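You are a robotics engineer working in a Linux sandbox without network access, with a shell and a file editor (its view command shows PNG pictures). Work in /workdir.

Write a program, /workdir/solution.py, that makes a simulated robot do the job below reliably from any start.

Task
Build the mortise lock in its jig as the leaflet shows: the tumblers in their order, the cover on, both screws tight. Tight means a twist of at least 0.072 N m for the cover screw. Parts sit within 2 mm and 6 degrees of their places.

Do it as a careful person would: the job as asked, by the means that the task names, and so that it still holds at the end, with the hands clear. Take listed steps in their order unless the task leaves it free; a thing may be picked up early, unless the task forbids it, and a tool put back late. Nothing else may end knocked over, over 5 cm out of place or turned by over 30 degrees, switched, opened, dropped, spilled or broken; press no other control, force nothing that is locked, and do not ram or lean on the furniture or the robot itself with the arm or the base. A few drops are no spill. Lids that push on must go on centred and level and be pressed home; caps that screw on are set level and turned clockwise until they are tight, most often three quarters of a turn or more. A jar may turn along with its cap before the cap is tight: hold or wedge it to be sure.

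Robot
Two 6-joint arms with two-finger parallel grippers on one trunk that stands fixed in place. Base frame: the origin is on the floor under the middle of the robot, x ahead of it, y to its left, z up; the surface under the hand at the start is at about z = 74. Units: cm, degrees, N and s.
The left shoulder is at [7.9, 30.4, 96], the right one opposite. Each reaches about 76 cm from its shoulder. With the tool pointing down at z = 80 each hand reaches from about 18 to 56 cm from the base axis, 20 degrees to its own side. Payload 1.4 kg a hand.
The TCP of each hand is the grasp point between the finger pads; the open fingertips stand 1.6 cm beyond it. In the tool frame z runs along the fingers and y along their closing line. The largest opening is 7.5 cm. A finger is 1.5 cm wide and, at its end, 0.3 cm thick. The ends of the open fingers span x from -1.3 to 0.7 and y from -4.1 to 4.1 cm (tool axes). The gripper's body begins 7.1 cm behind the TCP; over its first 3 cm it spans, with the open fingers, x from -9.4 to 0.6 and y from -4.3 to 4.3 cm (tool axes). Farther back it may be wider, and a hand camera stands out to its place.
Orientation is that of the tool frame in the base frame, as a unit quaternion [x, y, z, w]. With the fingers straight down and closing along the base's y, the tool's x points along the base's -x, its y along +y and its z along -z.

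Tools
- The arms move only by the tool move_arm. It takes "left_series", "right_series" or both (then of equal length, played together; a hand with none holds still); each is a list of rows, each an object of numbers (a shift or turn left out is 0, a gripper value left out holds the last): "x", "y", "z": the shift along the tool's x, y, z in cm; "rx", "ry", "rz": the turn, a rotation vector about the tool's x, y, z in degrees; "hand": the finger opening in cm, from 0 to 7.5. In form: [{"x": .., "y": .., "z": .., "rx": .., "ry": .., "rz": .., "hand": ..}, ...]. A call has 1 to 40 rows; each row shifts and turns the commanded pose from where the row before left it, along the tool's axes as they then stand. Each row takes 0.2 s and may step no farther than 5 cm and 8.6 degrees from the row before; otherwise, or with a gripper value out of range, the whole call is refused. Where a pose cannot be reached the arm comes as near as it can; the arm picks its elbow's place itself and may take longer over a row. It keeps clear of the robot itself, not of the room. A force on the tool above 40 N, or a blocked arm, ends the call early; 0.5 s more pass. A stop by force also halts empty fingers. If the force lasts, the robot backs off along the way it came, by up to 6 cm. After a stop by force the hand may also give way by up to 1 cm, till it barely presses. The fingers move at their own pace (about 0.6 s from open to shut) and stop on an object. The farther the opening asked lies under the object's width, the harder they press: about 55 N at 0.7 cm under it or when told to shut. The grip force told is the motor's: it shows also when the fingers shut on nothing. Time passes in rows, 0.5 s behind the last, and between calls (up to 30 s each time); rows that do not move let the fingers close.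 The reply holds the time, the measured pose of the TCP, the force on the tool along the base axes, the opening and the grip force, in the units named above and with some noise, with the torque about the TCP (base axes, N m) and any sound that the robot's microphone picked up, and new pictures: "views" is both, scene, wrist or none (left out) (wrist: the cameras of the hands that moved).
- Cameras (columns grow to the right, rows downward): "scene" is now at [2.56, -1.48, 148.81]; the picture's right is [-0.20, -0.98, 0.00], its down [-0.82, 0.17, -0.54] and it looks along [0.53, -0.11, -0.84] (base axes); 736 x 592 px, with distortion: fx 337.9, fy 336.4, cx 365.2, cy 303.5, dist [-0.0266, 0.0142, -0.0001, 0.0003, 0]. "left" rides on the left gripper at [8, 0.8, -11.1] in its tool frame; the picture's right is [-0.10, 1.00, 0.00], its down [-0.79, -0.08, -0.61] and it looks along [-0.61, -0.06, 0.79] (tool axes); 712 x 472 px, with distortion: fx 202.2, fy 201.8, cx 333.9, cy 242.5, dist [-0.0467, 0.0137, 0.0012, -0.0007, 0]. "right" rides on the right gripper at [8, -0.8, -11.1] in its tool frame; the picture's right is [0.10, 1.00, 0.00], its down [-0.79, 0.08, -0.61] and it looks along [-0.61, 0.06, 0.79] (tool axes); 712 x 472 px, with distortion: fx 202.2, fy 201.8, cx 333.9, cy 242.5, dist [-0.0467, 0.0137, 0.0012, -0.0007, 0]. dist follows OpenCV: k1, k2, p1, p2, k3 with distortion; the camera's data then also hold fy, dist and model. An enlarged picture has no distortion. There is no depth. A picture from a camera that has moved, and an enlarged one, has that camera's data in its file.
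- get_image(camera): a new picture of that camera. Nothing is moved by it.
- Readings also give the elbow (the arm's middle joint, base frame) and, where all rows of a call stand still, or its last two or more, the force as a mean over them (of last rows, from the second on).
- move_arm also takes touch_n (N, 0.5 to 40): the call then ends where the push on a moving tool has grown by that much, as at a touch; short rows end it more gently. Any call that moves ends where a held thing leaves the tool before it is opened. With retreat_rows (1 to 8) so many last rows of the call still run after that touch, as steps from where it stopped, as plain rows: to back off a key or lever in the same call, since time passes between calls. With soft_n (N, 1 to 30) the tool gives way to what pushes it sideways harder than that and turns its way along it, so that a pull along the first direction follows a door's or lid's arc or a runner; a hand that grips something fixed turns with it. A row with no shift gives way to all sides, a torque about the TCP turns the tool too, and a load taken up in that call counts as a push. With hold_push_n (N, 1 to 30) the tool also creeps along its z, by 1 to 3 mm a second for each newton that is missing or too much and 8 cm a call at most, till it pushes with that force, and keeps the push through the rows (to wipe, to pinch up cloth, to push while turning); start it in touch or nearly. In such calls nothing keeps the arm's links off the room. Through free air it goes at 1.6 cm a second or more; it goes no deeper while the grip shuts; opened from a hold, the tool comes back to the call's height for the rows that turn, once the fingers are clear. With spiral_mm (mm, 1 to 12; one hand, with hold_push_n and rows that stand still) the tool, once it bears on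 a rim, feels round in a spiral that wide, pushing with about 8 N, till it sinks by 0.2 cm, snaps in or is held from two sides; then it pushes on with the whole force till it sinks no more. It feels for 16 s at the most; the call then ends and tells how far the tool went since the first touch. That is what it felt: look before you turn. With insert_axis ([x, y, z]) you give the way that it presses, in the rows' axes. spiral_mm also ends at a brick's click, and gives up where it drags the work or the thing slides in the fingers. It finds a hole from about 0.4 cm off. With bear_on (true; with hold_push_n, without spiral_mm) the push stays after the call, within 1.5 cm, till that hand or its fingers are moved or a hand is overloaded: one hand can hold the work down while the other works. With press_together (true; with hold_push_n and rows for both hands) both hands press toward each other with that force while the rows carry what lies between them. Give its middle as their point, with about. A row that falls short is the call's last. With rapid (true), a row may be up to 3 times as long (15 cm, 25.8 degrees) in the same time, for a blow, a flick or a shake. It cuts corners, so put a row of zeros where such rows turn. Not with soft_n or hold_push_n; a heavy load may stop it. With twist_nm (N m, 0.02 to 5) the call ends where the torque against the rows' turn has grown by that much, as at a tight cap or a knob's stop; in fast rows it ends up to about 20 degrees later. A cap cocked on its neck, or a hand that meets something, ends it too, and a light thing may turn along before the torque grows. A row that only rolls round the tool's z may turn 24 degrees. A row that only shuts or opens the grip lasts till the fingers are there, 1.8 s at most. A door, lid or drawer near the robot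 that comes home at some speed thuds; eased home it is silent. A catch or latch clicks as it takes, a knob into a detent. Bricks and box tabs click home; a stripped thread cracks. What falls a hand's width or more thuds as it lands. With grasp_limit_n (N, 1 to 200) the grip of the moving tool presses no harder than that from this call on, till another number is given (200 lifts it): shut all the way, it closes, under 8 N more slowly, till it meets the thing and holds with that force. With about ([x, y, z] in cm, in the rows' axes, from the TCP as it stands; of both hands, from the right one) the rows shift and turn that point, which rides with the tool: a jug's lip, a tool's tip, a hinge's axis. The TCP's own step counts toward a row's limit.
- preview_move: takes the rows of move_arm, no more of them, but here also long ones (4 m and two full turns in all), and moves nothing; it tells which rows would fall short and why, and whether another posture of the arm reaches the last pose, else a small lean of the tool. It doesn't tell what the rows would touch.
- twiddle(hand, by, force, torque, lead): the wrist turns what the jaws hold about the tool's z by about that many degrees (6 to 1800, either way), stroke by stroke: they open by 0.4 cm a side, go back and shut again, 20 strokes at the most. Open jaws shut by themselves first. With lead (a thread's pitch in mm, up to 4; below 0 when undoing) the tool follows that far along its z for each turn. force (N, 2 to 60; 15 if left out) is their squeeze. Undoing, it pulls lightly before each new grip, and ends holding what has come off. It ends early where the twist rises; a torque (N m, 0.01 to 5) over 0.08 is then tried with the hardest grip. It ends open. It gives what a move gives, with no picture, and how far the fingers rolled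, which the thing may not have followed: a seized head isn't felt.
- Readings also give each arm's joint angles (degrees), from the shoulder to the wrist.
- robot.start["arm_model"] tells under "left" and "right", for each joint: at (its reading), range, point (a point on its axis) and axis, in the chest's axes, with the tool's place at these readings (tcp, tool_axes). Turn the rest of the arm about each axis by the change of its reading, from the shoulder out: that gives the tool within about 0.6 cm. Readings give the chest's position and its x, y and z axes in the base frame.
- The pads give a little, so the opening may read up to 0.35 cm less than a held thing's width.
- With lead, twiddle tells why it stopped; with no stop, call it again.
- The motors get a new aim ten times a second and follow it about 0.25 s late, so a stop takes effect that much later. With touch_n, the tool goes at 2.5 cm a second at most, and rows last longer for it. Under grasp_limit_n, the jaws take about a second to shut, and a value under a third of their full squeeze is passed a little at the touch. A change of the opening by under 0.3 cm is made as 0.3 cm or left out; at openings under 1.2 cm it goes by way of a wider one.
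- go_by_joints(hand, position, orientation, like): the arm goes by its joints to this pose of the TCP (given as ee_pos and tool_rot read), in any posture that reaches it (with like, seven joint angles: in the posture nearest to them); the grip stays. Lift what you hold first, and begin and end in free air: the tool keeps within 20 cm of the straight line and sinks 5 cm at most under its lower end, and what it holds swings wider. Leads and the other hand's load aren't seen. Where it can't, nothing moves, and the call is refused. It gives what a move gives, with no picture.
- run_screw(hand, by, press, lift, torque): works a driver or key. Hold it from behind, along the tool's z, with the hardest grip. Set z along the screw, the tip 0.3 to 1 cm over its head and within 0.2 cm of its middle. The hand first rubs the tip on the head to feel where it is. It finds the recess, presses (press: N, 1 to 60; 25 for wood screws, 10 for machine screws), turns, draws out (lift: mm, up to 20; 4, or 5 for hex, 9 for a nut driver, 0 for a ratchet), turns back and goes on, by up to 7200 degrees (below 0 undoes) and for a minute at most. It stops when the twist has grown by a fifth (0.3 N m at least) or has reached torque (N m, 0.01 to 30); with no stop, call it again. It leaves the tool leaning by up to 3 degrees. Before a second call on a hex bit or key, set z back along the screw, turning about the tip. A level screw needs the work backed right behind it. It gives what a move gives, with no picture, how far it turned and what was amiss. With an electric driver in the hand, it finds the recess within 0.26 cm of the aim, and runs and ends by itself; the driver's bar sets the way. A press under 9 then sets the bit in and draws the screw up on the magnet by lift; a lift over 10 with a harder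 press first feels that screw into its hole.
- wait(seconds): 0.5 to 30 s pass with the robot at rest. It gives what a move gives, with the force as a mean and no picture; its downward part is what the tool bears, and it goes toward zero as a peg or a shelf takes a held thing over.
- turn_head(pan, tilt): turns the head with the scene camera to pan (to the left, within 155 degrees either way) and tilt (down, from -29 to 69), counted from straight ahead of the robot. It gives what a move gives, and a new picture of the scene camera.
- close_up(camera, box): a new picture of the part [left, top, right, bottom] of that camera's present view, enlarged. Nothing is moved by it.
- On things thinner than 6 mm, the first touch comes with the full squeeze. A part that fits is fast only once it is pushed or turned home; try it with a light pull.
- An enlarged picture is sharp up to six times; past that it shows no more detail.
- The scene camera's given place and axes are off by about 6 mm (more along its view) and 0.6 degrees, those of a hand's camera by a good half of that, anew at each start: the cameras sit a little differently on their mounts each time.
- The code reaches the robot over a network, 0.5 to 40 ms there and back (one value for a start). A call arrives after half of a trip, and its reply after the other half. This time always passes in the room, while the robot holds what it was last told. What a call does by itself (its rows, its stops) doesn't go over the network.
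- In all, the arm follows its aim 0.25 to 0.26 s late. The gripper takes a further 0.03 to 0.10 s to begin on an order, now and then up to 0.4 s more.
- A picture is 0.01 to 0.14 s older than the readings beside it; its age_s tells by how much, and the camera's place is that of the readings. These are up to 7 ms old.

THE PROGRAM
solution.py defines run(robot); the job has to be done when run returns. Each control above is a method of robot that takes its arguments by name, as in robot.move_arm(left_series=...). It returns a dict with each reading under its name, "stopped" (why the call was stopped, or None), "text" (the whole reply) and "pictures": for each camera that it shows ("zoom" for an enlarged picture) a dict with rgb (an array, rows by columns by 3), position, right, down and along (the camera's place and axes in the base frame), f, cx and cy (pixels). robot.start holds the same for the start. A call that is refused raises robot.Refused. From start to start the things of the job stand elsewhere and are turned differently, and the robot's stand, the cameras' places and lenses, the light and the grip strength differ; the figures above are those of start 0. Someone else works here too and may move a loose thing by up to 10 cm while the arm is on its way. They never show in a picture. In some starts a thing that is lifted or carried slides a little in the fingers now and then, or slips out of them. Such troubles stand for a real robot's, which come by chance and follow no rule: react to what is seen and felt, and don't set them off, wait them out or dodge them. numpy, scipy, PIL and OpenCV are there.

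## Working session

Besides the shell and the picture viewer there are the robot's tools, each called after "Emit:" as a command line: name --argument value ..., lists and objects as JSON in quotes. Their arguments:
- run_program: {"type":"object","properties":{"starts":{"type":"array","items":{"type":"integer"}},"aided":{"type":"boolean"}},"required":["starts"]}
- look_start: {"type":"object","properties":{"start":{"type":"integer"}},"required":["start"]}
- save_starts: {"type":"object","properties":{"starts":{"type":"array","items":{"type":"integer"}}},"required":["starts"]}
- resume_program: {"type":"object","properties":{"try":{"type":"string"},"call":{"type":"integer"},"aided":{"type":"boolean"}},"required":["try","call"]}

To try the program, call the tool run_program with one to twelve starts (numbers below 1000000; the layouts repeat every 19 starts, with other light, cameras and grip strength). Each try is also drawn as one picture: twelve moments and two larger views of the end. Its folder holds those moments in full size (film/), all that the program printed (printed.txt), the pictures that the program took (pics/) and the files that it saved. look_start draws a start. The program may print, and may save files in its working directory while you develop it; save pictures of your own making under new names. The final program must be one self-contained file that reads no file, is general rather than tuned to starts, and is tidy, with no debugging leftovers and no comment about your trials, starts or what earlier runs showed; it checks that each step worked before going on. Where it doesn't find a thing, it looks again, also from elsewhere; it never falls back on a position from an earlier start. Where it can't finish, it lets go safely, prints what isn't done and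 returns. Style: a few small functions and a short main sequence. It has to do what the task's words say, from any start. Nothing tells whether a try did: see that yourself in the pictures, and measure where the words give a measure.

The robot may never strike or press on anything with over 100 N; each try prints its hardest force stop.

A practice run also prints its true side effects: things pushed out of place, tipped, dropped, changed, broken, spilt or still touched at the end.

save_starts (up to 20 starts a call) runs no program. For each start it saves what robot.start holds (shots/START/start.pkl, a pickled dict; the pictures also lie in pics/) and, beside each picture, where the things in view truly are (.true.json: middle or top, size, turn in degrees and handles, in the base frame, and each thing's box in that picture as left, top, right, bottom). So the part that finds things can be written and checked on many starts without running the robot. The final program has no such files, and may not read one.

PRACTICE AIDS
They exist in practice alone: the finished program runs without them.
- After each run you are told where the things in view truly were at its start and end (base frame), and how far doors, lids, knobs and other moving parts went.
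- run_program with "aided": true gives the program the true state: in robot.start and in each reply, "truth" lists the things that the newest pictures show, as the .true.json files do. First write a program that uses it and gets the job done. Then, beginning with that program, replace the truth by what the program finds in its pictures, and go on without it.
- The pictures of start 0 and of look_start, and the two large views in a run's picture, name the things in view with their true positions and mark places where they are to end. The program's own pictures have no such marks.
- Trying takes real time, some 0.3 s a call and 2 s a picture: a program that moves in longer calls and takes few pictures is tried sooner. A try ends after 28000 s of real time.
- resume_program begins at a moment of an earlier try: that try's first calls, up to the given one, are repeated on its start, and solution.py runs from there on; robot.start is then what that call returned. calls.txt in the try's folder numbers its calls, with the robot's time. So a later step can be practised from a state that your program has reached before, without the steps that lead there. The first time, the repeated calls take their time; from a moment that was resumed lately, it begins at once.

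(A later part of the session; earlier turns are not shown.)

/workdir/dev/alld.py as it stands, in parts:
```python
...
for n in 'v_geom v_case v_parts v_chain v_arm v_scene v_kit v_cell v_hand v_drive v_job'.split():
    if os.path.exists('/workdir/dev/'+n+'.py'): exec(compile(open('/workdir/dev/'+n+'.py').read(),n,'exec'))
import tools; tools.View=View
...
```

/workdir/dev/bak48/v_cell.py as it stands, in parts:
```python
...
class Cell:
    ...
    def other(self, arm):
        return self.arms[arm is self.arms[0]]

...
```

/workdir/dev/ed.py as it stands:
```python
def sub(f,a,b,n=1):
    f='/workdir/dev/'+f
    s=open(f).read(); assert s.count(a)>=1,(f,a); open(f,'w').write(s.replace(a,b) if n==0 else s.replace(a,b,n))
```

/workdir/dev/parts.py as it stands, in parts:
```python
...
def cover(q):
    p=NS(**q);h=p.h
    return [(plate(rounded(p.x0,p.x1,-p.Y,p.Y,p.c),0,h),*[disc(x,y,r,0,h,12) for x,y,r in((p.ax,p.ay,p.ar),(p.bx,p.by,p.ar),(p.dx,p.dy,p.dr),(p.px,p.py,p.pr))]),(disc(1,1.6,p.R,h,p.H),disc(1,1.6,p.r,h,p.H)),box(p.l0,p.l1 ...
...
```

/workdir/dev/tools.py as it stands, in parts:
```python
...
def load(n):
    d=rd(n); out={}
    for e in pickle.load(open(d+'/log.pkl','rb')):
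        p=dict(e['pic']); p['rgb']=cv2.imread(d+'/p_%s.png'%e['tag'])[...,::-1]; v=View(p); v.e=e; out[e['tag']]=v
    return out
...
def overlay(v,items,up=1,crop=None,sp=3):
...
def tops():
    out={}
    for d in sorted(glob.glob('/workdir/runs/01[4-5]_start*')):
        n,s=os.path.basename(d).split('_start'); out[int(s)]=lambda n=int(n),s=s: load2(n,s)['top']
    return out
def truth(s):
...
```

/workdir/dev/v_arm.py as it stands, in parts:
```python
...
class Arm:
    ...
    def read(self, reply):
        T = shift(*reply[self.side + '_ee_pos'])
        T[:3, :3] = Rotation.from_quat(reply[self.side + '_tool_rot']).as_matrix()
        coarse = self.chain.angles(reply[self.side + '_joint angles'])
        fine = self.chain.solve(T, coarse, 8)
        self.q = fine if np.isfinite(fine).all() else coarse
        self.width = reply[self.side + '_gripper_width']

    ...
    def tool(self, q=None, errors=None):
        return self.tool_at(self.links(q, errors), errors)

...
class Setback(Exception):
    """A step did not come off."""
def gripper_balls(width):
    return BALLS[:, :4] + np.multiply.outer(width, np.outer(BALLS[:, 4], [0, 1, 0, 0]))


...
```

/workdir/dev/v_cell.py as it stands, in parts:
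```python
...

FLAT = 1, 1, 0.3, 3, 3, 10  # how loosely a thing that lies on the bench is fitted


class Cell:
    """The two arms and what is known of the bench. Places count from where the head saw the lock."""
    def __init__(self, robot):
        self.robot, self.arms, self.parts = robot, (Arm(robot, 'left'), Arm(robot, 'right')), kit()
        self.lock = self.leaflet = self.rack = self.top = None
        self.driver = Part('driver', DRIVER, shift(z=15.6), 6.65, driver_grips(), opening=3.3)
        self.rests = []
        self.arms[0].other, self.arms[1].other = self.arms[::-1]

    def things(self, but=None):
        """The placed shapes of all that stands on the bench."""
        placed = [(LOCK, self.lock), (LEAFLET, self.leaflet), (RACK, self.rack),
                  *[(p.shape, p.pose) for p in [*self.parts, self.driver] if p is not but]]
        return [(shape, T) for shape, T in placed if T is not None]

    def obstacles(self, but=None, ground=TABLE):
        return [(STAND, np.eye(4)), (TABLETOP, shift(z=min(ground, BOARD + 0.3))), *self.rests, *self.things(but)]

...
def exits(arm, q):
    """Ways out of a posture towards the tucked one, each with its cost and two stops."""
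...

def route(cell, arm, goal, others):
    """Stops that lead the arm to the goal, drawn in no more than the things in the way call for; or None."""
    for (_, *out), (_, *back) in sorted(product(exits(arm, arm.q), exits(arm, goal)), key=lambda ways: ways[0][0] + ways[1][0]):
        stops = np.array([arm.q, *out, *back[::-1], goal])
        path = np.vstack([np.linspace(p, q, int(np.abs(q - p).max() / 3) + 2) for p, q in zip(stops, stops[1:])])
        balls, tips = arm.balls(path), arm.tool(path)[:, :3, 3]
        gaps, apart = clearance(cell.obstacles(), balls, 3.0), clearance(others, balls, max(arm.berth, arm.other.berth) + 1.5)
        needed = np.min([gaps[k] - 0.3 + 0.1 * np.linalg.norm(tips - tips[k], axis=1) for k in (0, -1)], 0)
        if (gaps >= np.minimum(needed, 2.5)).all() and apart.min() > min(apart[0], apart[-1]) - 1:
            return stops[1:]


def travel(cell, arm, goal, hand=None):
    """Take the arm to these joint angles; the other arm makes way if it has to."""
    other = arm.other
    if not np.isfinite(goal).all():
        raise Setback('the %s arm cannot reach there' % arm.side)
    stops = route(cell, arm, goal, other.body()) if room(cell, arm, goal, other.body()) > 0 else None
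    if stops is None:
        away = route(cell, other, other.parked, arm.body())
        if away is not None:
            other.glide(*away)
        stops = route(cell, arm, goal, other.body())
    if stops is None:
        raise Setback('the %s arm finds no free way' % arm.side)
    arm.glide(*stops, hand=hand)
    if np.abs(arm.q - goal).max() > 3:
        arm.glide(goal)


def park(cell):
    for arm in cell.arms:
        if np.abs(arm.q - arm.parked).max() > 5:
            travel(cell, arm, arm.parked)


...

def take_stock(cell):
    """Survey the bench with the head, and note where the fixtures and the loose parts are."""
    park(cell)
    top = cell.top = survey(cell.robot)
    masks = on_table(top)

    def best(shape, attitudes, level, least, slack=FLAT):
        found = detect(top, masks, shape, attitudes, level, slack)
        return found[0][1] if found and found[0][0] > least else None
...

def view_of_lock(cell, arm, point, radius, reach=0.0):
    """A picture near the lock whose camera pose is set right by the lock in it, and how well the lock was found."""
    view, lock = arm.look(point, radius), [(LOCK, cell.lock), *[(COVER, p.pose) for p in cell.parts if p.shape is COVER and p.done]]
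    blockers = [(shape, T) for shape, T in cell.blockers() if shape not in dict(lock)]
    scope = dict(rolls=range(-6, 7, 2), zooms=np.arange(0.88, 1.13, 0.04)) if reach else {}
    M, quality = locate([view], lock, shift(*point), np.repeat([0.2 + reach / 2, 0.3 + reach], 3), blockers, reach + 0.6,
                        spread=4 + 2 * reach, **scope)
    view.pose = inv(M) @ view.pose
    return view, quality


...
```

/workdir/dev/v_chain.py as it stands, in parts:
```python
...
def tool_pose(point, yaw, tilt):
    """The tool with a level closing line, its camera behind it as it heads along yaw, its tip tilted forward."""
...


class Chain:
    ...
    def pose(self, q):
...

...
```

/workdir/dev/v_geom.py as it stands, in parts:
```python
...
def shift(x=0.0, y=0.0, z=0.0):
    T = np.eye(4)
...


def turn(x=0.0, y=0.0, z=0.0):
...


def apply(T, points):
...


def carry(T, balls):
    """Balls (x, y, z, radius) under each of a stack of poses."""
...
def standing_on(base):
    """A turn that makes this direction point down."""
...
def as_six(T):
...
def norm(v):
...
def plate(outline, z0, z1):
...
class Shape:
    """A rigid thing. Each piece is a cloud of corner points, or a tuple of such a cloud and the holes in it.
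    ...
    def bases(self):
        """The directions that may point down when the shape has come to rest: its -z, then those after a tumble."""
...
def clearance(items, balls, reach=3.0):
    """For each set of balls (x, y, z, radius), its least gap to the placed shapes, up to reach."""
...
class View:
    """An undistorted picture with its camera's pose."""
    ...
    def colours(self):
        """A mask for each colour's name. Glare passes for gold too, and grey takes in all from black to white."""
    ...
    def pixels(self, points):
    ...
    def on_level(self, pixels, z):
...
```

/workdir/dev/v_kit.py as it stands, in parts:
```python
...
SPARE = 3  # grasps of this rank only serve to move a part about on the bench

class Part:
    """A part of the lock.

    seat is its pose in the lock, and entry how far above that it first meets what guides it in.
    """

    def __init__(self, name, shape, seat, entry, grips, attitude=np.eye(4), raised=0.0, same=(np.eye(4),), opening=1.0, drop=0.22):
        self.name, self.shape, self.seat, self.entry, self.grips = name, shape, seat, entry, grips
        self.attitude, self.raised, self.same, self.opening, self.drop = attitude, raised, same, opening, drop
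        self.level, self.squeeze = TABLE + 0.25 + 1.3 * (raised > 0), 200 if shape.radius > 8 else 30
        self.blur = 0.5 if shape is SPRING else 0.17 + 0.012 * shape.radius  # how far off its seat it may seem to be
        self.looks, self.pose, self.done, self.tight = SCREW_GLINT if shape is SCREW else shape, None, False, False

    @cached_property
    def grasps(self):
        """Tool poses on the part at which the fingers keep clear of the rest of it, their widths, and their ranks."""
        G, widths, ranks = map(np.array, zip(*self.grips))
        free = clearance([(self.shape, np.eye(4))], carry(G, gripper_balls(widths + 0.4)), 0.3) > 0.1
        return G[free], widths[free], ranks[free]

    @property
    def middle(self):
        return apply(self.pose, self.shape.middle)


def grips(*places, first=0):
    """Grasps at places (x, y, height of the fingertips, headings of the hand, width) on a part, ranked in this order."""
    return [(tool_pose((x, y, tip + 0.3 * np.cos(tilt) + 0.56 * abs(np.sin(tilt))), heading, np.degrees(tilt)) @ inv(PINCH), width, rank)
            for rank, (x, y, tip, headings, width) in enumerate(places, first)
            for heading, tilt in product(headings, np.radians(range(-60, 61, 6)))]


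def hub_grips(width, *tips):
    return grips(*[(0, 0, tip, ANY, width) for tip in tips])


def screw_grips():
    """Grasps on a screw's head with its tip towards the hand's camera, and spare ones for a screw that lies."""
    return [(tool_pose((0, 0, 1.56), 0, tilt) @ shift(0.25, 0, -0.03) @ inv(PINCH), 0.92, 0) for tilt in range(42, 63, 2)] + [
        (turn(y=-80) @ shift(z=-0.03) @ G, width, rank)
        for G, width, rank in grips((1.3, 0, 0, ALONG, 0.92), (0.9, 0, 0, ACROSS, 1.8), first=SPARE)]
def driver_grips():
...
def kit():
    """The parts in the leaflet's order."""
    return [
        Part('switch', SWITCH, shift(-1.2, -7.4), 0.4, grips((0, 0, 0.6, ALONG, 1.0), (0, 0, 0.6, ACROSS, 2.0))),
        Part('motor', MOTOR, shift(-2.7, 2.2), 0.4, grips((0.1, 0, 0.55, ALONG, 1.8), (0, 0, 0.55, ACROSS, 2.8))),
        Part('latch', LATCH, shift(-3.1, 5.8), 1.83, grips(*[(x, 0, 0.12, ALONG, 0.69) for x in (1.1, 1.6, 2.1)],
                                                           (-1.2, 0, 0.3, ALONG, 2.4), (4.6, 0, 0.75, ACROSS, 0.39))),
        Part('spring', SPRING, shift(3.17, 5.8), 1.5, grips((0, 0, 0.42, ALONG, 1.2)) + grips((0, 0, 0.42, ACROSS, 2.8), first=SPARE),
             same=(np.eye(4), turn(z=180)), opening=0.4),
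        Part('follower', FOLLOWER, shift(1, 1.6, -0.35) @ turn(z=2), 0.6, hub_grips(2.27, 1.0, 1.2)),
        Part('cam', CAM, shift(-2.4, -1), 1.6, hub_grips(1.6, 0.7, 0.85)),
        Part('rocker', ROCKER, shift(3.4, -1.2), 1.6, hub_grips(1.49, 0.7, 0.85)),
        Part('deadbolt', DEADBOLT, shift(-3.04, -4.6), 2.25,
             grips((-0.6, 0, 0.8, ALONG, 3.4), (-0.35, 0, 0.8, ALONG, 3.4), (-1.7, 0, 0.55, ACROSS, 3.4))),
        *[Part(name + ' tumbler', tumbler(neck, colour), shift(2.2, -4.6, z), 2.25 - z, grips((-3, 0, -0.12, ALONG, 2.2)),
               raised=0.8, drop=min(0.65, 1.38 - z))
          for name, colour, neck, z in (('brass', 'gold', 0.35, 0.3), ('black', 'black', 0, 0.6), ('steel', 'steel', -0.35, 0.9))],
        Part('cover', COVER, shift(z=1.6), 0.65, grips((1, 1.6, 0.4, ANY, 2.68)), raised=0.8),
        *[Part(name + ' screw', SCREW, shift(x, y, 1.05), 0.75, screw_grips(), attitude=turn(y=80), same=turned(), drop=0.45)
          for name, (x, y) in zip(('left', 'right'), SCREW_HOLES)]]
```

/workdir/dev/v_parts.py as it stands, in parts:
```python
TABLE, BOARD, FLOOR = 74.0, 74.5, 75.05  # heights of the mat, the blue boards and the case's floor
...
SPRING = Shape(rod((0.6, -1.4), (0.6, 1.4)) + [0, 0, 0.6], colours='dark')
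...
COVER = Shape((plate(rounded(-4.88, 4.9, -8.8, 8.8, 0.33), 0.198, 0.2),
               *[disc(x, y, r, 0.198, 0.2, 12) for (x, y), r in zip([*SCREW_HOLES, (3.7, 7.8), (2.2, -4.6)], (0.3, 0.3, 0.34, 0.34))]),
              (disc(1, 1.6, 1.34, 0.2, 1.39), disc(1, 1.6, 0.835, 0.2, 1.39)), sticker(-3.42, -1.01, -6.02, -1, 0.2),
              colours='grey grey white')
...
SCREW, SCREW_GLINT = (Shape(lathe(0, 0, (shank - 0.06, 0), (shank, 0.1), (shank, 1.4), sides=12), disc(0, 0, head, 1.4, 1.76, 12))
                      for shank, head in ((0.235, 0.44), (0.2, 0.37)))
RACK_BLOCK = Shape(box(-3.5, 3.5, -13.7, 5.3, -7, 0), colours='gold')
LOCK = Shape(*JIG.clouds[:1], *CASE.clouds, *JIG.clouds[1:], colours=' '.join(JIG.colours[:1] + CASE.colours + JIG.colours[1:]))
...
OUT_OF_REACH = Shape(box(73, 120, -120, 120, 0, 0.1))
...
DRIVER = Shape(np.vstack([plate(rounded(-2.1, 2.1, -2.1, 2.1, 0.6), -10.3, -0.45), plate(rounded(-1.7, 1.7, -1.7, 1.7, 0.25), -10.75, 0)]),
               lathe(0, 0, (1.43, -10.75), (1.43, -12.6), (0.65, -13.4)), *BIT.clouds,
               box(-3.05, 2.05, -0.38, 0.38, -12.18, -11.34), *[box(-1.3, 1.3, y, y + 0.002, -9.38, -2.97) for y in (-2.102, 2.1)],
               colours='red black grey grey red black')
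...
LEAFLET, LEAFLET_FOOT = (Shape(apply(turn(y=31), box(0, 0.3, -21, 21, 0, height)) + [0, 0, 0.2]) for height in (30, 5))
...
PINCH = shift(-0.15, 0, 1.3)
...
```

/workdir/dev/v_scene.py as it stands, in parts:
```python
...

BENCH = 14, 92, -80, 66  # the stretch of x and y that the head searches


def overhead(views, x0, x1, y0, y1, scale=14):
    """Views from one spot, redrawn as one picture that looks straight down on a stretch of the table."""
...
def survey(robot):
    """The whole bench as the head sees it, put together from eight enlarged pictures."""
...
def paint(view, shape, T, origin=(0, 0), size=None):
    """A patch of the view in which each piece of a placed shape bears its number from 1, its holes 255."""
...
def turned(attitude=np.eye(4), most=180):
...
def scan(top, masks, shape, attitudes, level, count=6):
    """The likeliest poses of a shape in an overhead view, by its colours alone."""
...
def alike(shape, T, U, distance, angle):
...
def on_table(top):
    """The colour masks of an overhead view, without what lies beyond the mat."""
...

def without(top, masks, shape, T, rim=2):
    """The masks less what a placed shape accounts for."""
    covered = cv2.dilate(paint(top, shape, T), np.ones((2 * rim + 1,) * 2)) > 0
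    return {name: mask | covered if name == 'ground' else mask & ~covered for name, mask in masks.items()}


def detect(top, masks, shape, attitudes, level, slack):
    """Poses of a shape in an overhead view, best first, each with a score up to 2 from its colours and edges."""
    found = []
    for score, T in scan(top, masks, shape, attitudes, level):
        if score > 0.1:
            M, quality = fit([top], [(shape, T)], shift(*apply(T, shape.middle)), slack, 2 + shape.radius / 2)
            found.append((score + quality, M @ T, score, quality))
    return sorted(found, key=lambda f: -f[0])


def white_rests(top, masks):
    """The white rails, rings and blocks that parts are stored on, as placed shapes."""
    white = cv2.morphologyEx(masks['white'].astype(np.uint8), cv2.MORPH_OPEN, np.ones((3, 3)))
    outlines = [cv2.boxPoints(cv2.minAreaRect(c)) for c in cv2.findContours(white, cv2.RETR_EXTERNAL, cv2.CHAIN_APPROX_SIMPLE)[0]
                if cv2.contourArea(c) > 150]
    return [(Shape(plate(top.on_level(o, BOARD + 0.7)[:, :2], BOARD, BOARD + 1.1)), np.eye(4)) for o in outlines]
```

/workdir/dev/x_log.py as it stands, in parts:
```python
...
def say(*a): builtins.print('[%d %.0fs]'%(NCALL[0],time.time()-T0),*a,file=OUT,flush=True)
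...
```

View /tmp/a.png

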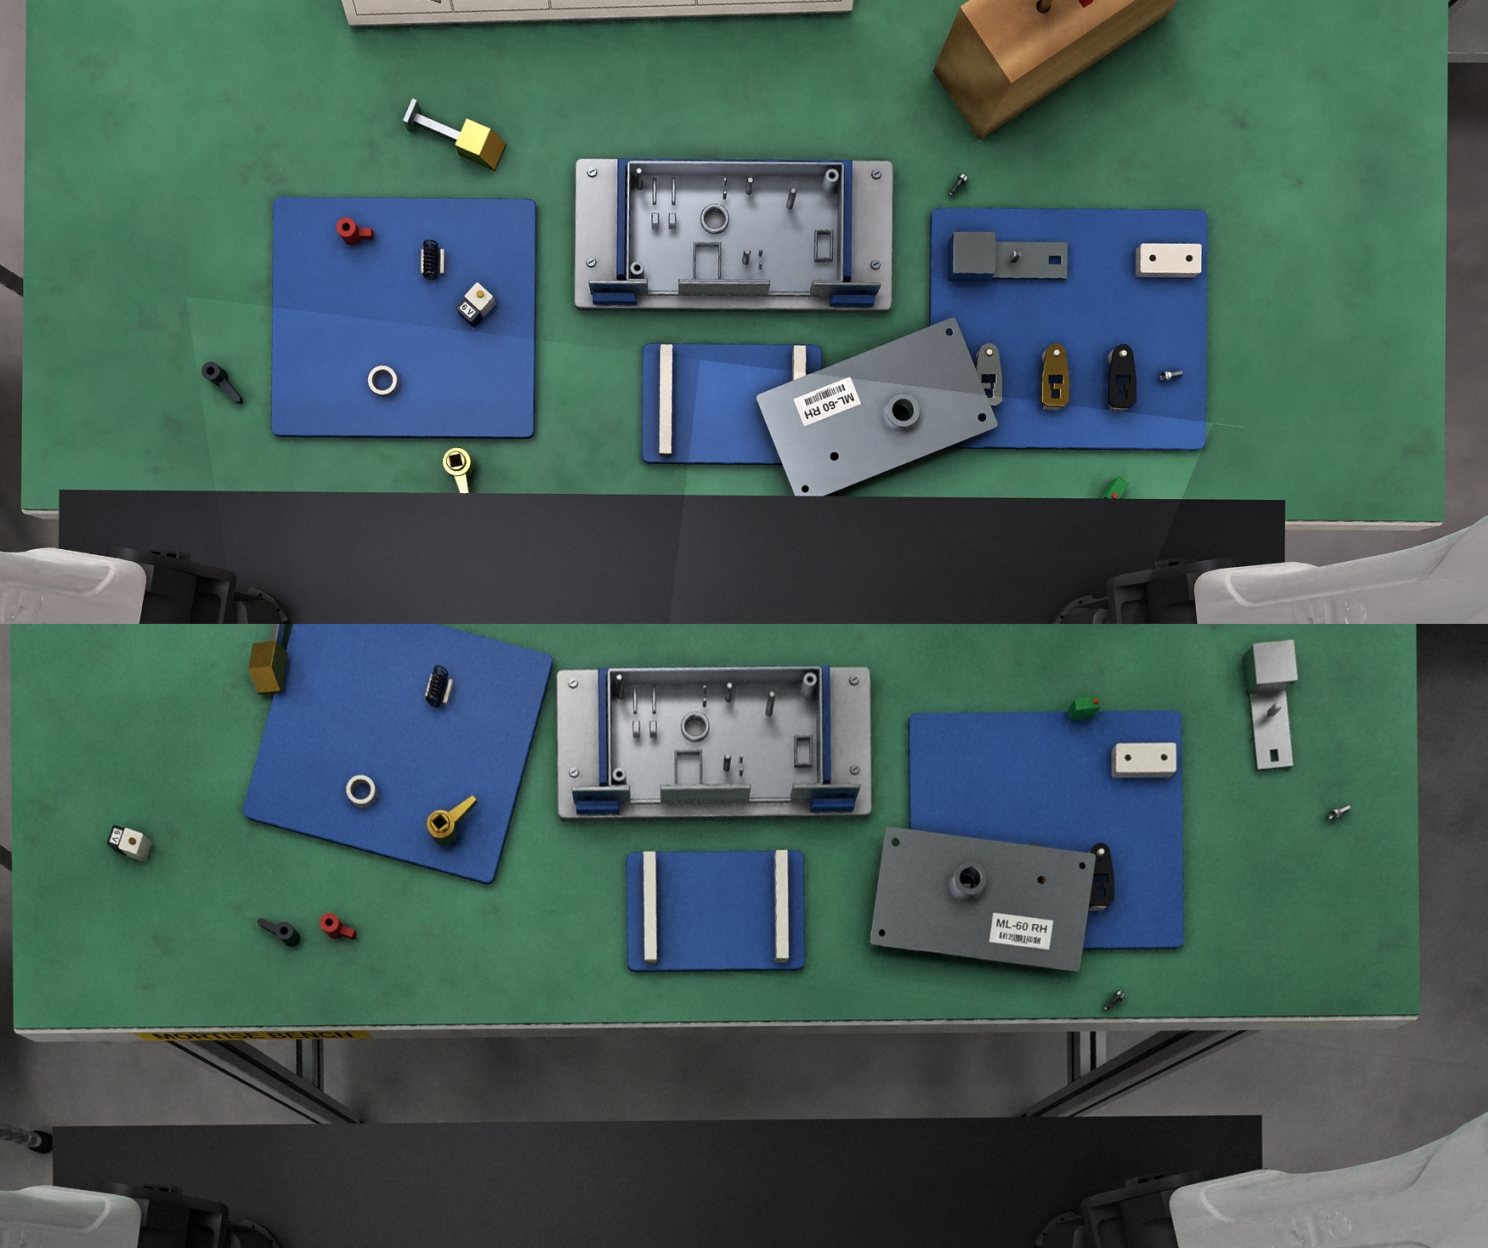

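```bash
cd /workdir/dev; cat > /tmp/e1.py <<'E'
from ed import sub
import re
def cut(f,a,b,new):
    f='/workdir/dev/'+f; s=open(f).read(); i=s.index(a); j=s.index(b,i) if b else len(s); open(f,'w').write(s[:i]+new+s[j:])
# ---- kit
cut('v_kit.py','class Part:','def hub_grips','''class Part:
    """A part of the lock.

    seat is its pose in the lock, and entry how far above that it first meets what guides it in.
    """

    def __init__(self, name, shape, seat, entry, grips, bases=None, raised=0.0, same=(np.eye(4),), opening=1.0, drop=0.22):
        self.name, self.shape, self.seat, self.entry, self.grips = name, shape, seat, entry, grips
        self.bases, self.same = shape.bases if bases is None else np.array(bases, float), np.array(same)
        self.raised, self.opening, self.drop = raised, opening, drop
        self.level, self.squeeze = TABLE + 0.25 + 1.3 * (raised > 0), 200 if shape.radius > 8 else 30
        self.blur = 0.5 if shape is SPRING else 0.17 + 0.012 * shape.radius  # how far off its seat it may seem to be
        self.looks = SCREW_GLINT if shape is SCREW else shape
        self.pose = self.goal = None
        self.done = self.tight = self.tumbled = False
        self.flops, self.decoys = [], []  # grasps that did not work out, and poses at which it was sought in vain

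    @cached_property
    def grasps(self):
        """Tool poses on the part at which the fingers keep clear of the rest of it, their widths, and their ranks."""
        G, widths, ranks = map(np.array, zip(*self.grips))
        free = clearance([(self.shape, np.eye(4))], carry(G, gripper_balls(widths + 0.4)), 0.3) > 0.1
        return G[free], widths[free], ranks[free]

    @property
    def middle(self):
        return apply(self.pose, self.shape.middle)

    @property
    def upright(self):
        return np.argmax(self.bases @ -self.pose[2, :3]) == 0


def grips(*places, first=0):
    """Grasps at places (x, y, height of the fingertips, headings of the hand, width) on a part, ranked in this order.

    Those from the side and from below are spare ones, for a part that has tumbled.
    """
    tilts = [(tilt, 0.3 * np.cos(np.radians(tilt)) + 0.56 * abs(np.sin(np.radians(tilt))), 0) for tilt in range(-60, 61, 6)]
    tilts += [(tilt, 0.15, SPARE) for tilt in range(72, 289, 12)]
    return [(tool_pose((x, y, tip + rise), heading, tilt) @ inv(PINCH), width, max(rank, least))
            for rank, (x, y, tip, headings, width) in enumerate(places, first)
            for heading, (tilt, rise, least) in product(headings, tilts)]


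''')
sub('v_kit.py',"same=(np.eye(4), turn(z=180)), opening=0.4)","[(0, 0, -1), (1, 0, 0)], same=(np.eye(4), turn(z=180)), opening=0.4)")
sub('v_kit.py',"               raised=0.8, drop=min","               [(0, 0, -1)], raised=0.8, drop=min")
sub('v_kit.py',"2.68)), raised=0.8)","2.68)), [(0, 0, -1)], raised=0.8)")
sub('v_kit.py',"attitude=turn(y=80), same","[(0.985, 0, -0.174)], same")
sub('v_kit.py',"hub_grips(2.27, 1.0, 1.2))","hub_grips(2.27, 1.0, 1.2), drop=0.35)")
# ---- scene
cut('v_scene.py','def without(','def detect','''def without(top, masks, items, rim=2, fade=True):
    """The masks with placed shapes counted as ground, and unless they are to show through, less their colours."""
    covered = np.any([paint(top, shape, T) for shape, T in items] + [masks['ground'] & False], 0)
    covered = cv2.dilate(covered.astype(np.uint8), np.ones((2 * rim + 1,) * 2)) > 0
    return {name: mask | covered if name == 'ground' else mask & ~(covered & fade) for name, mask in masks.items()}


''')
cut('v_scene.py','def white_rests',None,'''def sightings(top, masks, part, level, all_ways):
    """Like detect, for a part that stands upright or lies in any way; where it was sought in vain, it comes later."""
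    found = [f for base in part.bases[:None if all_ways else 1]
             for f in detect(top, masks, part.looks, turned(standing_on(base)), level, FLAT)]
    return sorted(found, key=lambda f: 0.3 * sum(alike(part.shape, f[1], T, 1.5, 181) for T in part.decoys) - f[0])


def white_rests(top, masks):
    """The white rails, rings and blocks that parts are stored on, as placed shapes."""
    white = cv2.morphologyEx(masks['white'].astype(np.uint8), cv2.MORPH_OPEN, np.ones((3, 3)))
    outlines = [cv2.boxPoints(cv2.minAreaRect(c)) for c in cv2.findContours(white, cv2.RETR_EXTERNAL, cv2.CHAIN_APPROX_SIMPLE)[0]
                if cv2.contourArea(c) > 60]
    return [(Shape(plate(top.on_level(o, BOARD + 0.7)[:, :2], BOARD, BOARD + 1.1)), np.eye(4)) for o in outlines]
''')
sub('v_scene.py',"BENCH = 14, 92, -80, 66  # the stretch of x and y that the head searches\n","BENCH = 14, 92, -80, 66  # the stretch of x and y that the head searches\nFLAT = 1, 1, 0.3, 3, 3, 10  # how loosely a thing that lies on the bench is fitted\nSURE, LIKELY = 1.4, 1.0  # scores of a find\n")
sub('v_cell.py',"FLAT = 1, 1, 0.3, 3, 3, 10  # how loosely a thing that lies on the bench is fitted\n\n\n","")
sub('v_scene.py',"found.append((score + quality, M @ T, score, quality))","found.append((score + quality, M @ T))")
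# ---- cell
sub('v_cell.py',"driver_grips(), opening=3.3)","driver_grips(), [(0, 0, -1)], opening=3.3)")
sub('v_cell.py',"""        self.rests = []
""","""        self.cover, self.screws, self.rests = self.parts[-3], self.parts[-2:], []
""")
sub('v_cell.py',"""    def obstacles(self""","""    def seats(self, part):
        return self.lock @ part.seat @ part.same

    def over_lock(self, point):
        return (np.abs(apply(inv(self.lock), point)[:2]) < (6, 10)).all()

    def obstacles(self""")
cut('v_cell.py','def route(','def travel','''def route(cell, arm, goal, others):
    """Stops that lead the arm to the goal, drawn in no more than the things in the way call for; or None.

    A load stays over the bench if there is a way for that.
    """
    second_best = None
    for (_, *out), (_, *back) in sorted(product(exits(arm, arm.q), exits(arm, goal)), key=lambda ways: ways[0][0] + ways[1][0]):
        stops = np.array([arm.q, *out, *back[::-1], goal])
        path = np.vstack([np.linspace(p, q, int(np.abs(q - p).max() / 3) + 2) for p, q in zip(stops, stops[1:])])
        tips = arm.tool(path)[:, :3, 3]
        overhang = arm.load and tips[:, 0].min() < min(tips[0, 0], tips[-1, 0], cell.lock[0, 3] - 19) - 1
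        if overhang and second_best is not None:
            continue
        balls = arm.balls(path)
        gaps, apart = clearance(cell.obstacles(), balls, 3.0), clearance(others, balls, max(arm.berth, arm.other.berth) + 1.5)
        needed = np.min([gaps[k] - 0.3 + 0.1 * np.linalg.norm(tips - tips[k], axis=1) for k in (0, -1)], 0)
        if (gaps >= np.minimum(needed, 2.5)).all() and apart.min() > min(apart[0], apart[-1]) - 1:
            if not overhang:
                return stops[1:]
            second_best = stops[1:]
    return second_best


''')
cut('v_cell.py','def take_stock','def view_of_lock','''def find_fixtures(cell, masks):
    """Note where the survey shows the lock, which is screwed down, and the leaflet and the driver's rack, which are not."""
    for name, shape in ('lock', LOCK), ('leaflet', LEAFLET_FOOT), ('rack', RACK_BLOCK):
        if name != 'lock' or cell.lock is None:
            found = detect(cell.top, masks, shape, turned(most=60), TABLE, (1, 1, 0.01, 0.05, 0.05, 10))
            if found and found[0][0] > 0.8:
                setattr(cell, name, found[0][1])
        if getattr(cell, name) is None:
            raise Setback('the %s is not to be seen' % name)
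    if not any(shape is DRIVER for arm in cell.arms for shape, _ in arm.load):
        cell.driver.pose = cell.rack @ cell.driver.seat


def take_stock(cell):
    """Survey the bench with the head, and note where the fixtures and the loose parts are: the plain ones first."""
    park(cell)
    top = cell.top = survey(cell.robot)
    masks = on_table(top)
    find_fixtures(cell, masks)
    loose = sorted((p for p in cell.parts if not p.done), key=lambda p: -p.shape.radius)
    for part in loose:
        part.pose = None
    masks = without(top, masks, [*cell.things(), (OUT_OF_REACH, shift(z=TABLE))], 8)
    for screws, least, part in product((False, True), (SURE, LIKELY), loose):
        if part.pose is None and (part.shape is SCREW) == screws:
            if screws:
                cell.rests = white_rests(top, masks)
            found = sightings(top, without(top, masks, cell.rests * screws, 4), part, part.level, part.tumbled or least < SURE)
            if found and found[0][0] > least:
                say('  stock',part.name,'%.2f'%found[0][0]) if least<SURE else 0 # DEBUG
                part.pose = found[0][1]
                masks = without(top, masks, [(part.shape, part.pose)])


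''')
sub('v_cell.py',"[(COVER, p.pose) for p in cell.parts if p.shape is COVER and p.done]]","[(COVER, cell.cover.pose)] * cell.cover.done]")
E
PYTHONPATH=. python3 /tmp/e1.py; cat > t14.py <<'E'
from alld import *
import alld
NAMES={'switch':'bolt switch','motor':'clutch motor','latch':'latch bolt','spring':'bolt spring','follower':'spindle follower','cam':'throw cam','rocker':'return rocker','cover':'mortise cover'}
class R: start=pickle.load(open('/workdir/shots/0/start.pkl','rb'))
T=tops(); notes=[]
alld.say=lambda *a: notes.append(' '.join(a[1:]))
for s in map(int,sys.argv[1:]):
    c=Cell(R); top=T[s](); alld.survey=lambda r: top; alld.park=lambda c: None; t0=time.time(); notes.clear()
    try: take_stock(c)
    except Setback as e: print(s,e); continue
    pickle.dump((c.lock,c.leaflet,c.rack,[x.corners for x,_ in c.rests],[p.pose for p in c.parts]),open('/tmp/stock%d.pkl'%s,'wb'))
    tr=truth(s); out=[]
    for p in c.parts:
        ks=[k for k in tr if k==NAMES.get(p.name,p.name) or p.shape is SCREW and k.startswith('cover screw')]
        if p.pose is None: out.append(p.name+' MISSING'); continue
        d=min([norm((p.middle-tr[k]['centre'])[:2]) for k in ks],default=-1)
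        if d>2.2 or d<0 or not p.upright: out.append('%s off %.1f up %d'%(p.name,d,p.upright))
    print(s,'%.0fs'%(time.time()-t0),len(c.rests),notes,out,flush=True)
E
python3 t14.py 19 20 21 22 23 24 25 & python3 t14.py 26 27 28 29 30 31 32; wait
```

```text
26 5s 3 ['spring 1.40'] []
19 5s 5 ['spring 1.36'] []
27 5s 5 ['cover 1.35', 'spring 1.32', 'switch 1.33'] ['switch off 1.3 up 0']
20 7s 5 ['steel tumbler 1.36', 'follower 1.39', 'switch 1.20'] ['switch off 1.1 up 0', 'follower off 1.7 up 0']
28 5s 5 ['latch 1.35', 'black tumbler 1.03', 'steel tumbler 1.04'] ['spring off 57.6 up 1', 'brass tumbler MISSING', 'steel tumbler off 16.4 up 1', 'right screw off 63.1 up 1']
21 4s 3 ['right screw 1.28'] ['right screw off 17.5 up 1']
22 5s 4 ['rocker 1.36', 'spring 1.31'] ['spring off 11.6 up 0', 'rocker off 9.9 up 0']
29 the rack is not to be seen
30 4s 7 ['spring 1.30'] ['right screw MISSING']
23 4s 5 [] []
31 6s 4 ['motor 1.39'] ['motor off 3.0 up 0', 'spring off 2.6 up 1', 'follower off 2.2 up 1', 'cam off 3.0 up 1', 'rocker off 2.8 up 1']
24 4s 3 ['spring 1.37'] ['right screw off 27.3 up 1']
32 4s 4 ['spring 1.35', 'right screw 1.27'] ['right screw off 10.4 up 1']
25 5s 4 ['spring 1.21', 'switch 1.62', 'right screw 1.39'] ['switch off 0.7 up 0']
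```

```bash
cd /workdir/dev; cat > t15.py <<'E'
from alld import *
T=tops(); ims=[]; K=kit(); cache={}
for a in sys.argv[1:]:
    s,k=a.split(':'); s=int(s); top=cache.setdefault(s,None) or T[s](); cache[s]=top
    d=pickle.load(open('/tmp/stock%d.pkl'%s,'rb'))
    if ',' in k: m=np.array([*map(float,k.split(',')),74.5]); items=[(p.shape,P) for p,P in zip(K,d[4]) if P is not None]
    else: p=K[int(k)]; P=d[4][int(k)]; m=apply(P,p.shape.middle); items=[(p.shape,P)]
    px=top.pixels(m); r=45; M=np.array([[r/120,0,px[0]-r],[0,r/120,px[1]-r]])
    v=View(dict(rgb=cv2.warpAffine(top.rgb,M,(240,240),flags=cv2.INTER_CUBIC|cv2.WARP_INVERSE_MAP),f=top.f*120/r,cx=(top.centre[0]-px[0]+r)*120/r,cy=(top.centre[1]-px[1]+r)*120/r),top.pose)
    im=overlay(v,items,sp=5); cv2.putText(im,a,(3,14),0,.45,(0,255,255),1); ims.append(im)
while len(ims)%6: ims.append(ims[0]*0)
cv2.imwrite('/tmp/a.png',np.vstack([np.hstack(ims[k:k+6]) for k in range(0,len(ims),6)]))
E
python3 t15.py 27:0 20:0 20:4 28:3 28:13 21:13 22:3 22:6 31:1 24:13 32:13 25:0 25:13 30:12 30:66,-40 21:63,-18.7 28:55,18 28:10; python3 -c "
from alld import *
for s in 21,22,24,30,32,25,27: print(s,[(k,v['centre'],v.get('tilt')) for k,v in truth(s).items() if 'screw' in k[-7:] or s in(22,25,27) and ('rock' in k or 'switch' in k or 'spring' in k)])"
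```

```text
21 [('cover screw', [58.1, -37.3, 74.9], 79)]
22 [('bolt spring', [45.3, 19.8, 75.1], 9), ('return rocker', [42.6, 9.4, 74.6], 90), ('bolt switch', [43.9, -51.3, 74.7], 0), ('cover screw', [29.7, -28.4, 74.6], 102), ('cover screw2', [36.6, -50.7, 74.3], 80)]
24 [('cover screw', [35.0, -32.5, 74.6], 101)]
30 [('cover screw', [28.1, -10.0, 74.3], 80)]
32 [('cover screw', [41.8, -19.3, 74.3], 80), ('cover screw2', [48.6, -43.9, 74.9], 79)]
25 [('bolt spring', [43.0, 30.1, 75.1], 9), ('return rocker', [52.5, 32.4, 74.7], 0), ('bolt switch', [33.2, -41.6, 75.0], 22), ('cover screw', [48.9, -39.3, 74.6], 99), ('cover screw2', [43.0, -25.8, 74.8], 80)]
27 [('bolt spring', [43.0, 10.1, 75.1], 9), ('return rocker', [30.2, -1.0, 74.7], 0), ('bolt switch', [48.5, -59.0, 74.7], 0), ('cover screw', [24.5, -41.7, 74.3], 80), ('cover screw2', [44.9, -66.3, 74.3], 80)]
```

View /tmp/a.png

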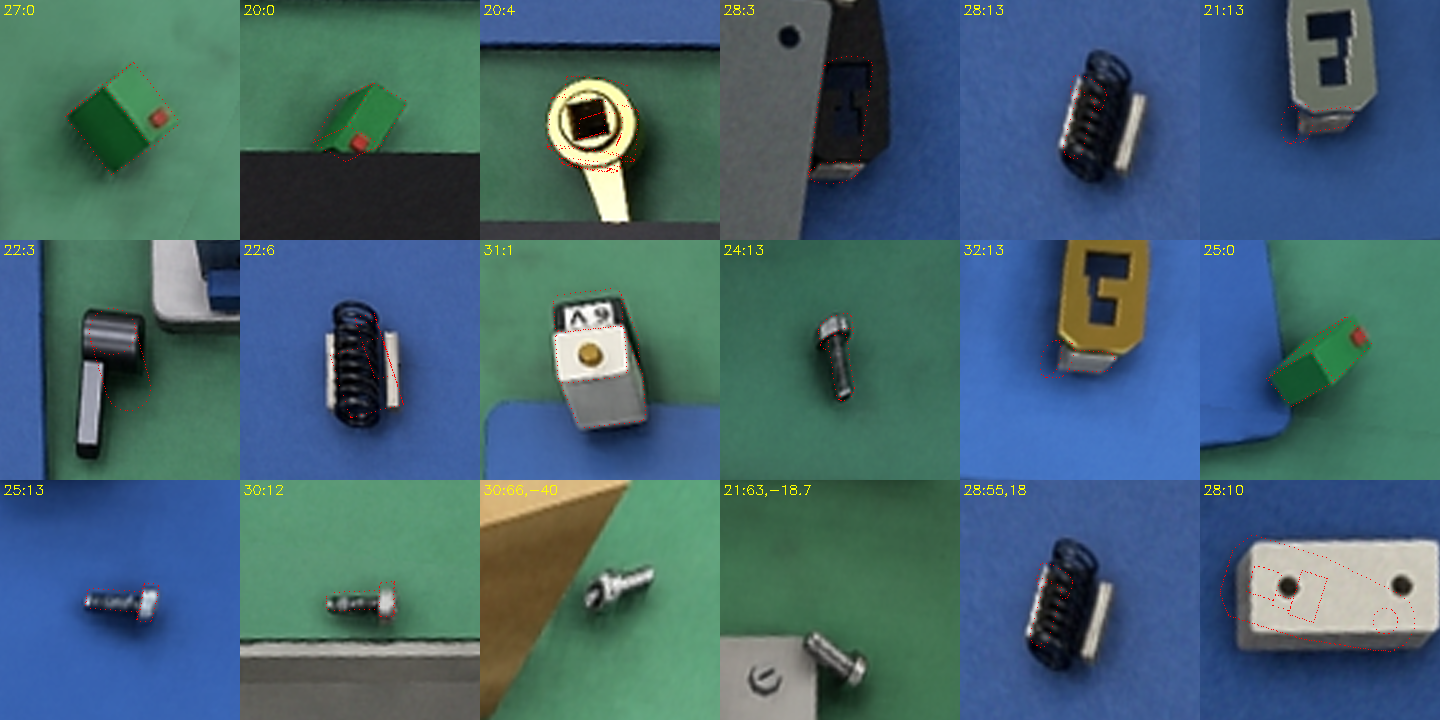

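```bash
cd /workdir/dev; python3 - <<'E'
from alld import *
top=tops()[29](); masks=on_table(top)
for s in (LEAFLET_FOOT,RACK_BLOCK):
    f=detect(top,masks,s,turned(most=60),TABLE,(1,1,.01,.05,.05,10)); print([(round(x[0],2),as_six(x[1]).round()) for x in f[:3]]); print([round(x[0],2) for x in scan(top,masks,s,turned(most=60),TABLE)])
im=top.rgb[:700,700:1900,::-1]; m=np.dstack([masks[k][:700,700:1900]*255 for k in ('ground','gold','red')]).astype(np.uint8)
cv2.imwrite('/tmp/a.png',cv2.resize(np.hstack([im,m]),None,fx=.6,fy=.6,interpolation=cv2.INTER_AREA))
E
```

```text
[(1.04, array([69.,  3., 74.,  0., -0., -2.])), (1.04, array([69.,  3., 74.,  0., -0., -2.])), (0.89, array([67.,  4., 74., -0.,  0., -7.]))]
[0.58, 0.58, 0.5, 0.49, 0.41, 0.33]
[(0.63, array([ 77., -28.,  81.,  -0.,   0., -31.])), (0.61, array([ 73., -26.,  81.,  -0.,   0.,  -7.])), (0.55, array([ 74., -27.,  81.,  -0.,  -0., -15.]))]
[0.32, 0.28, 0.27, 0.2, 0.2, 0.16]
```

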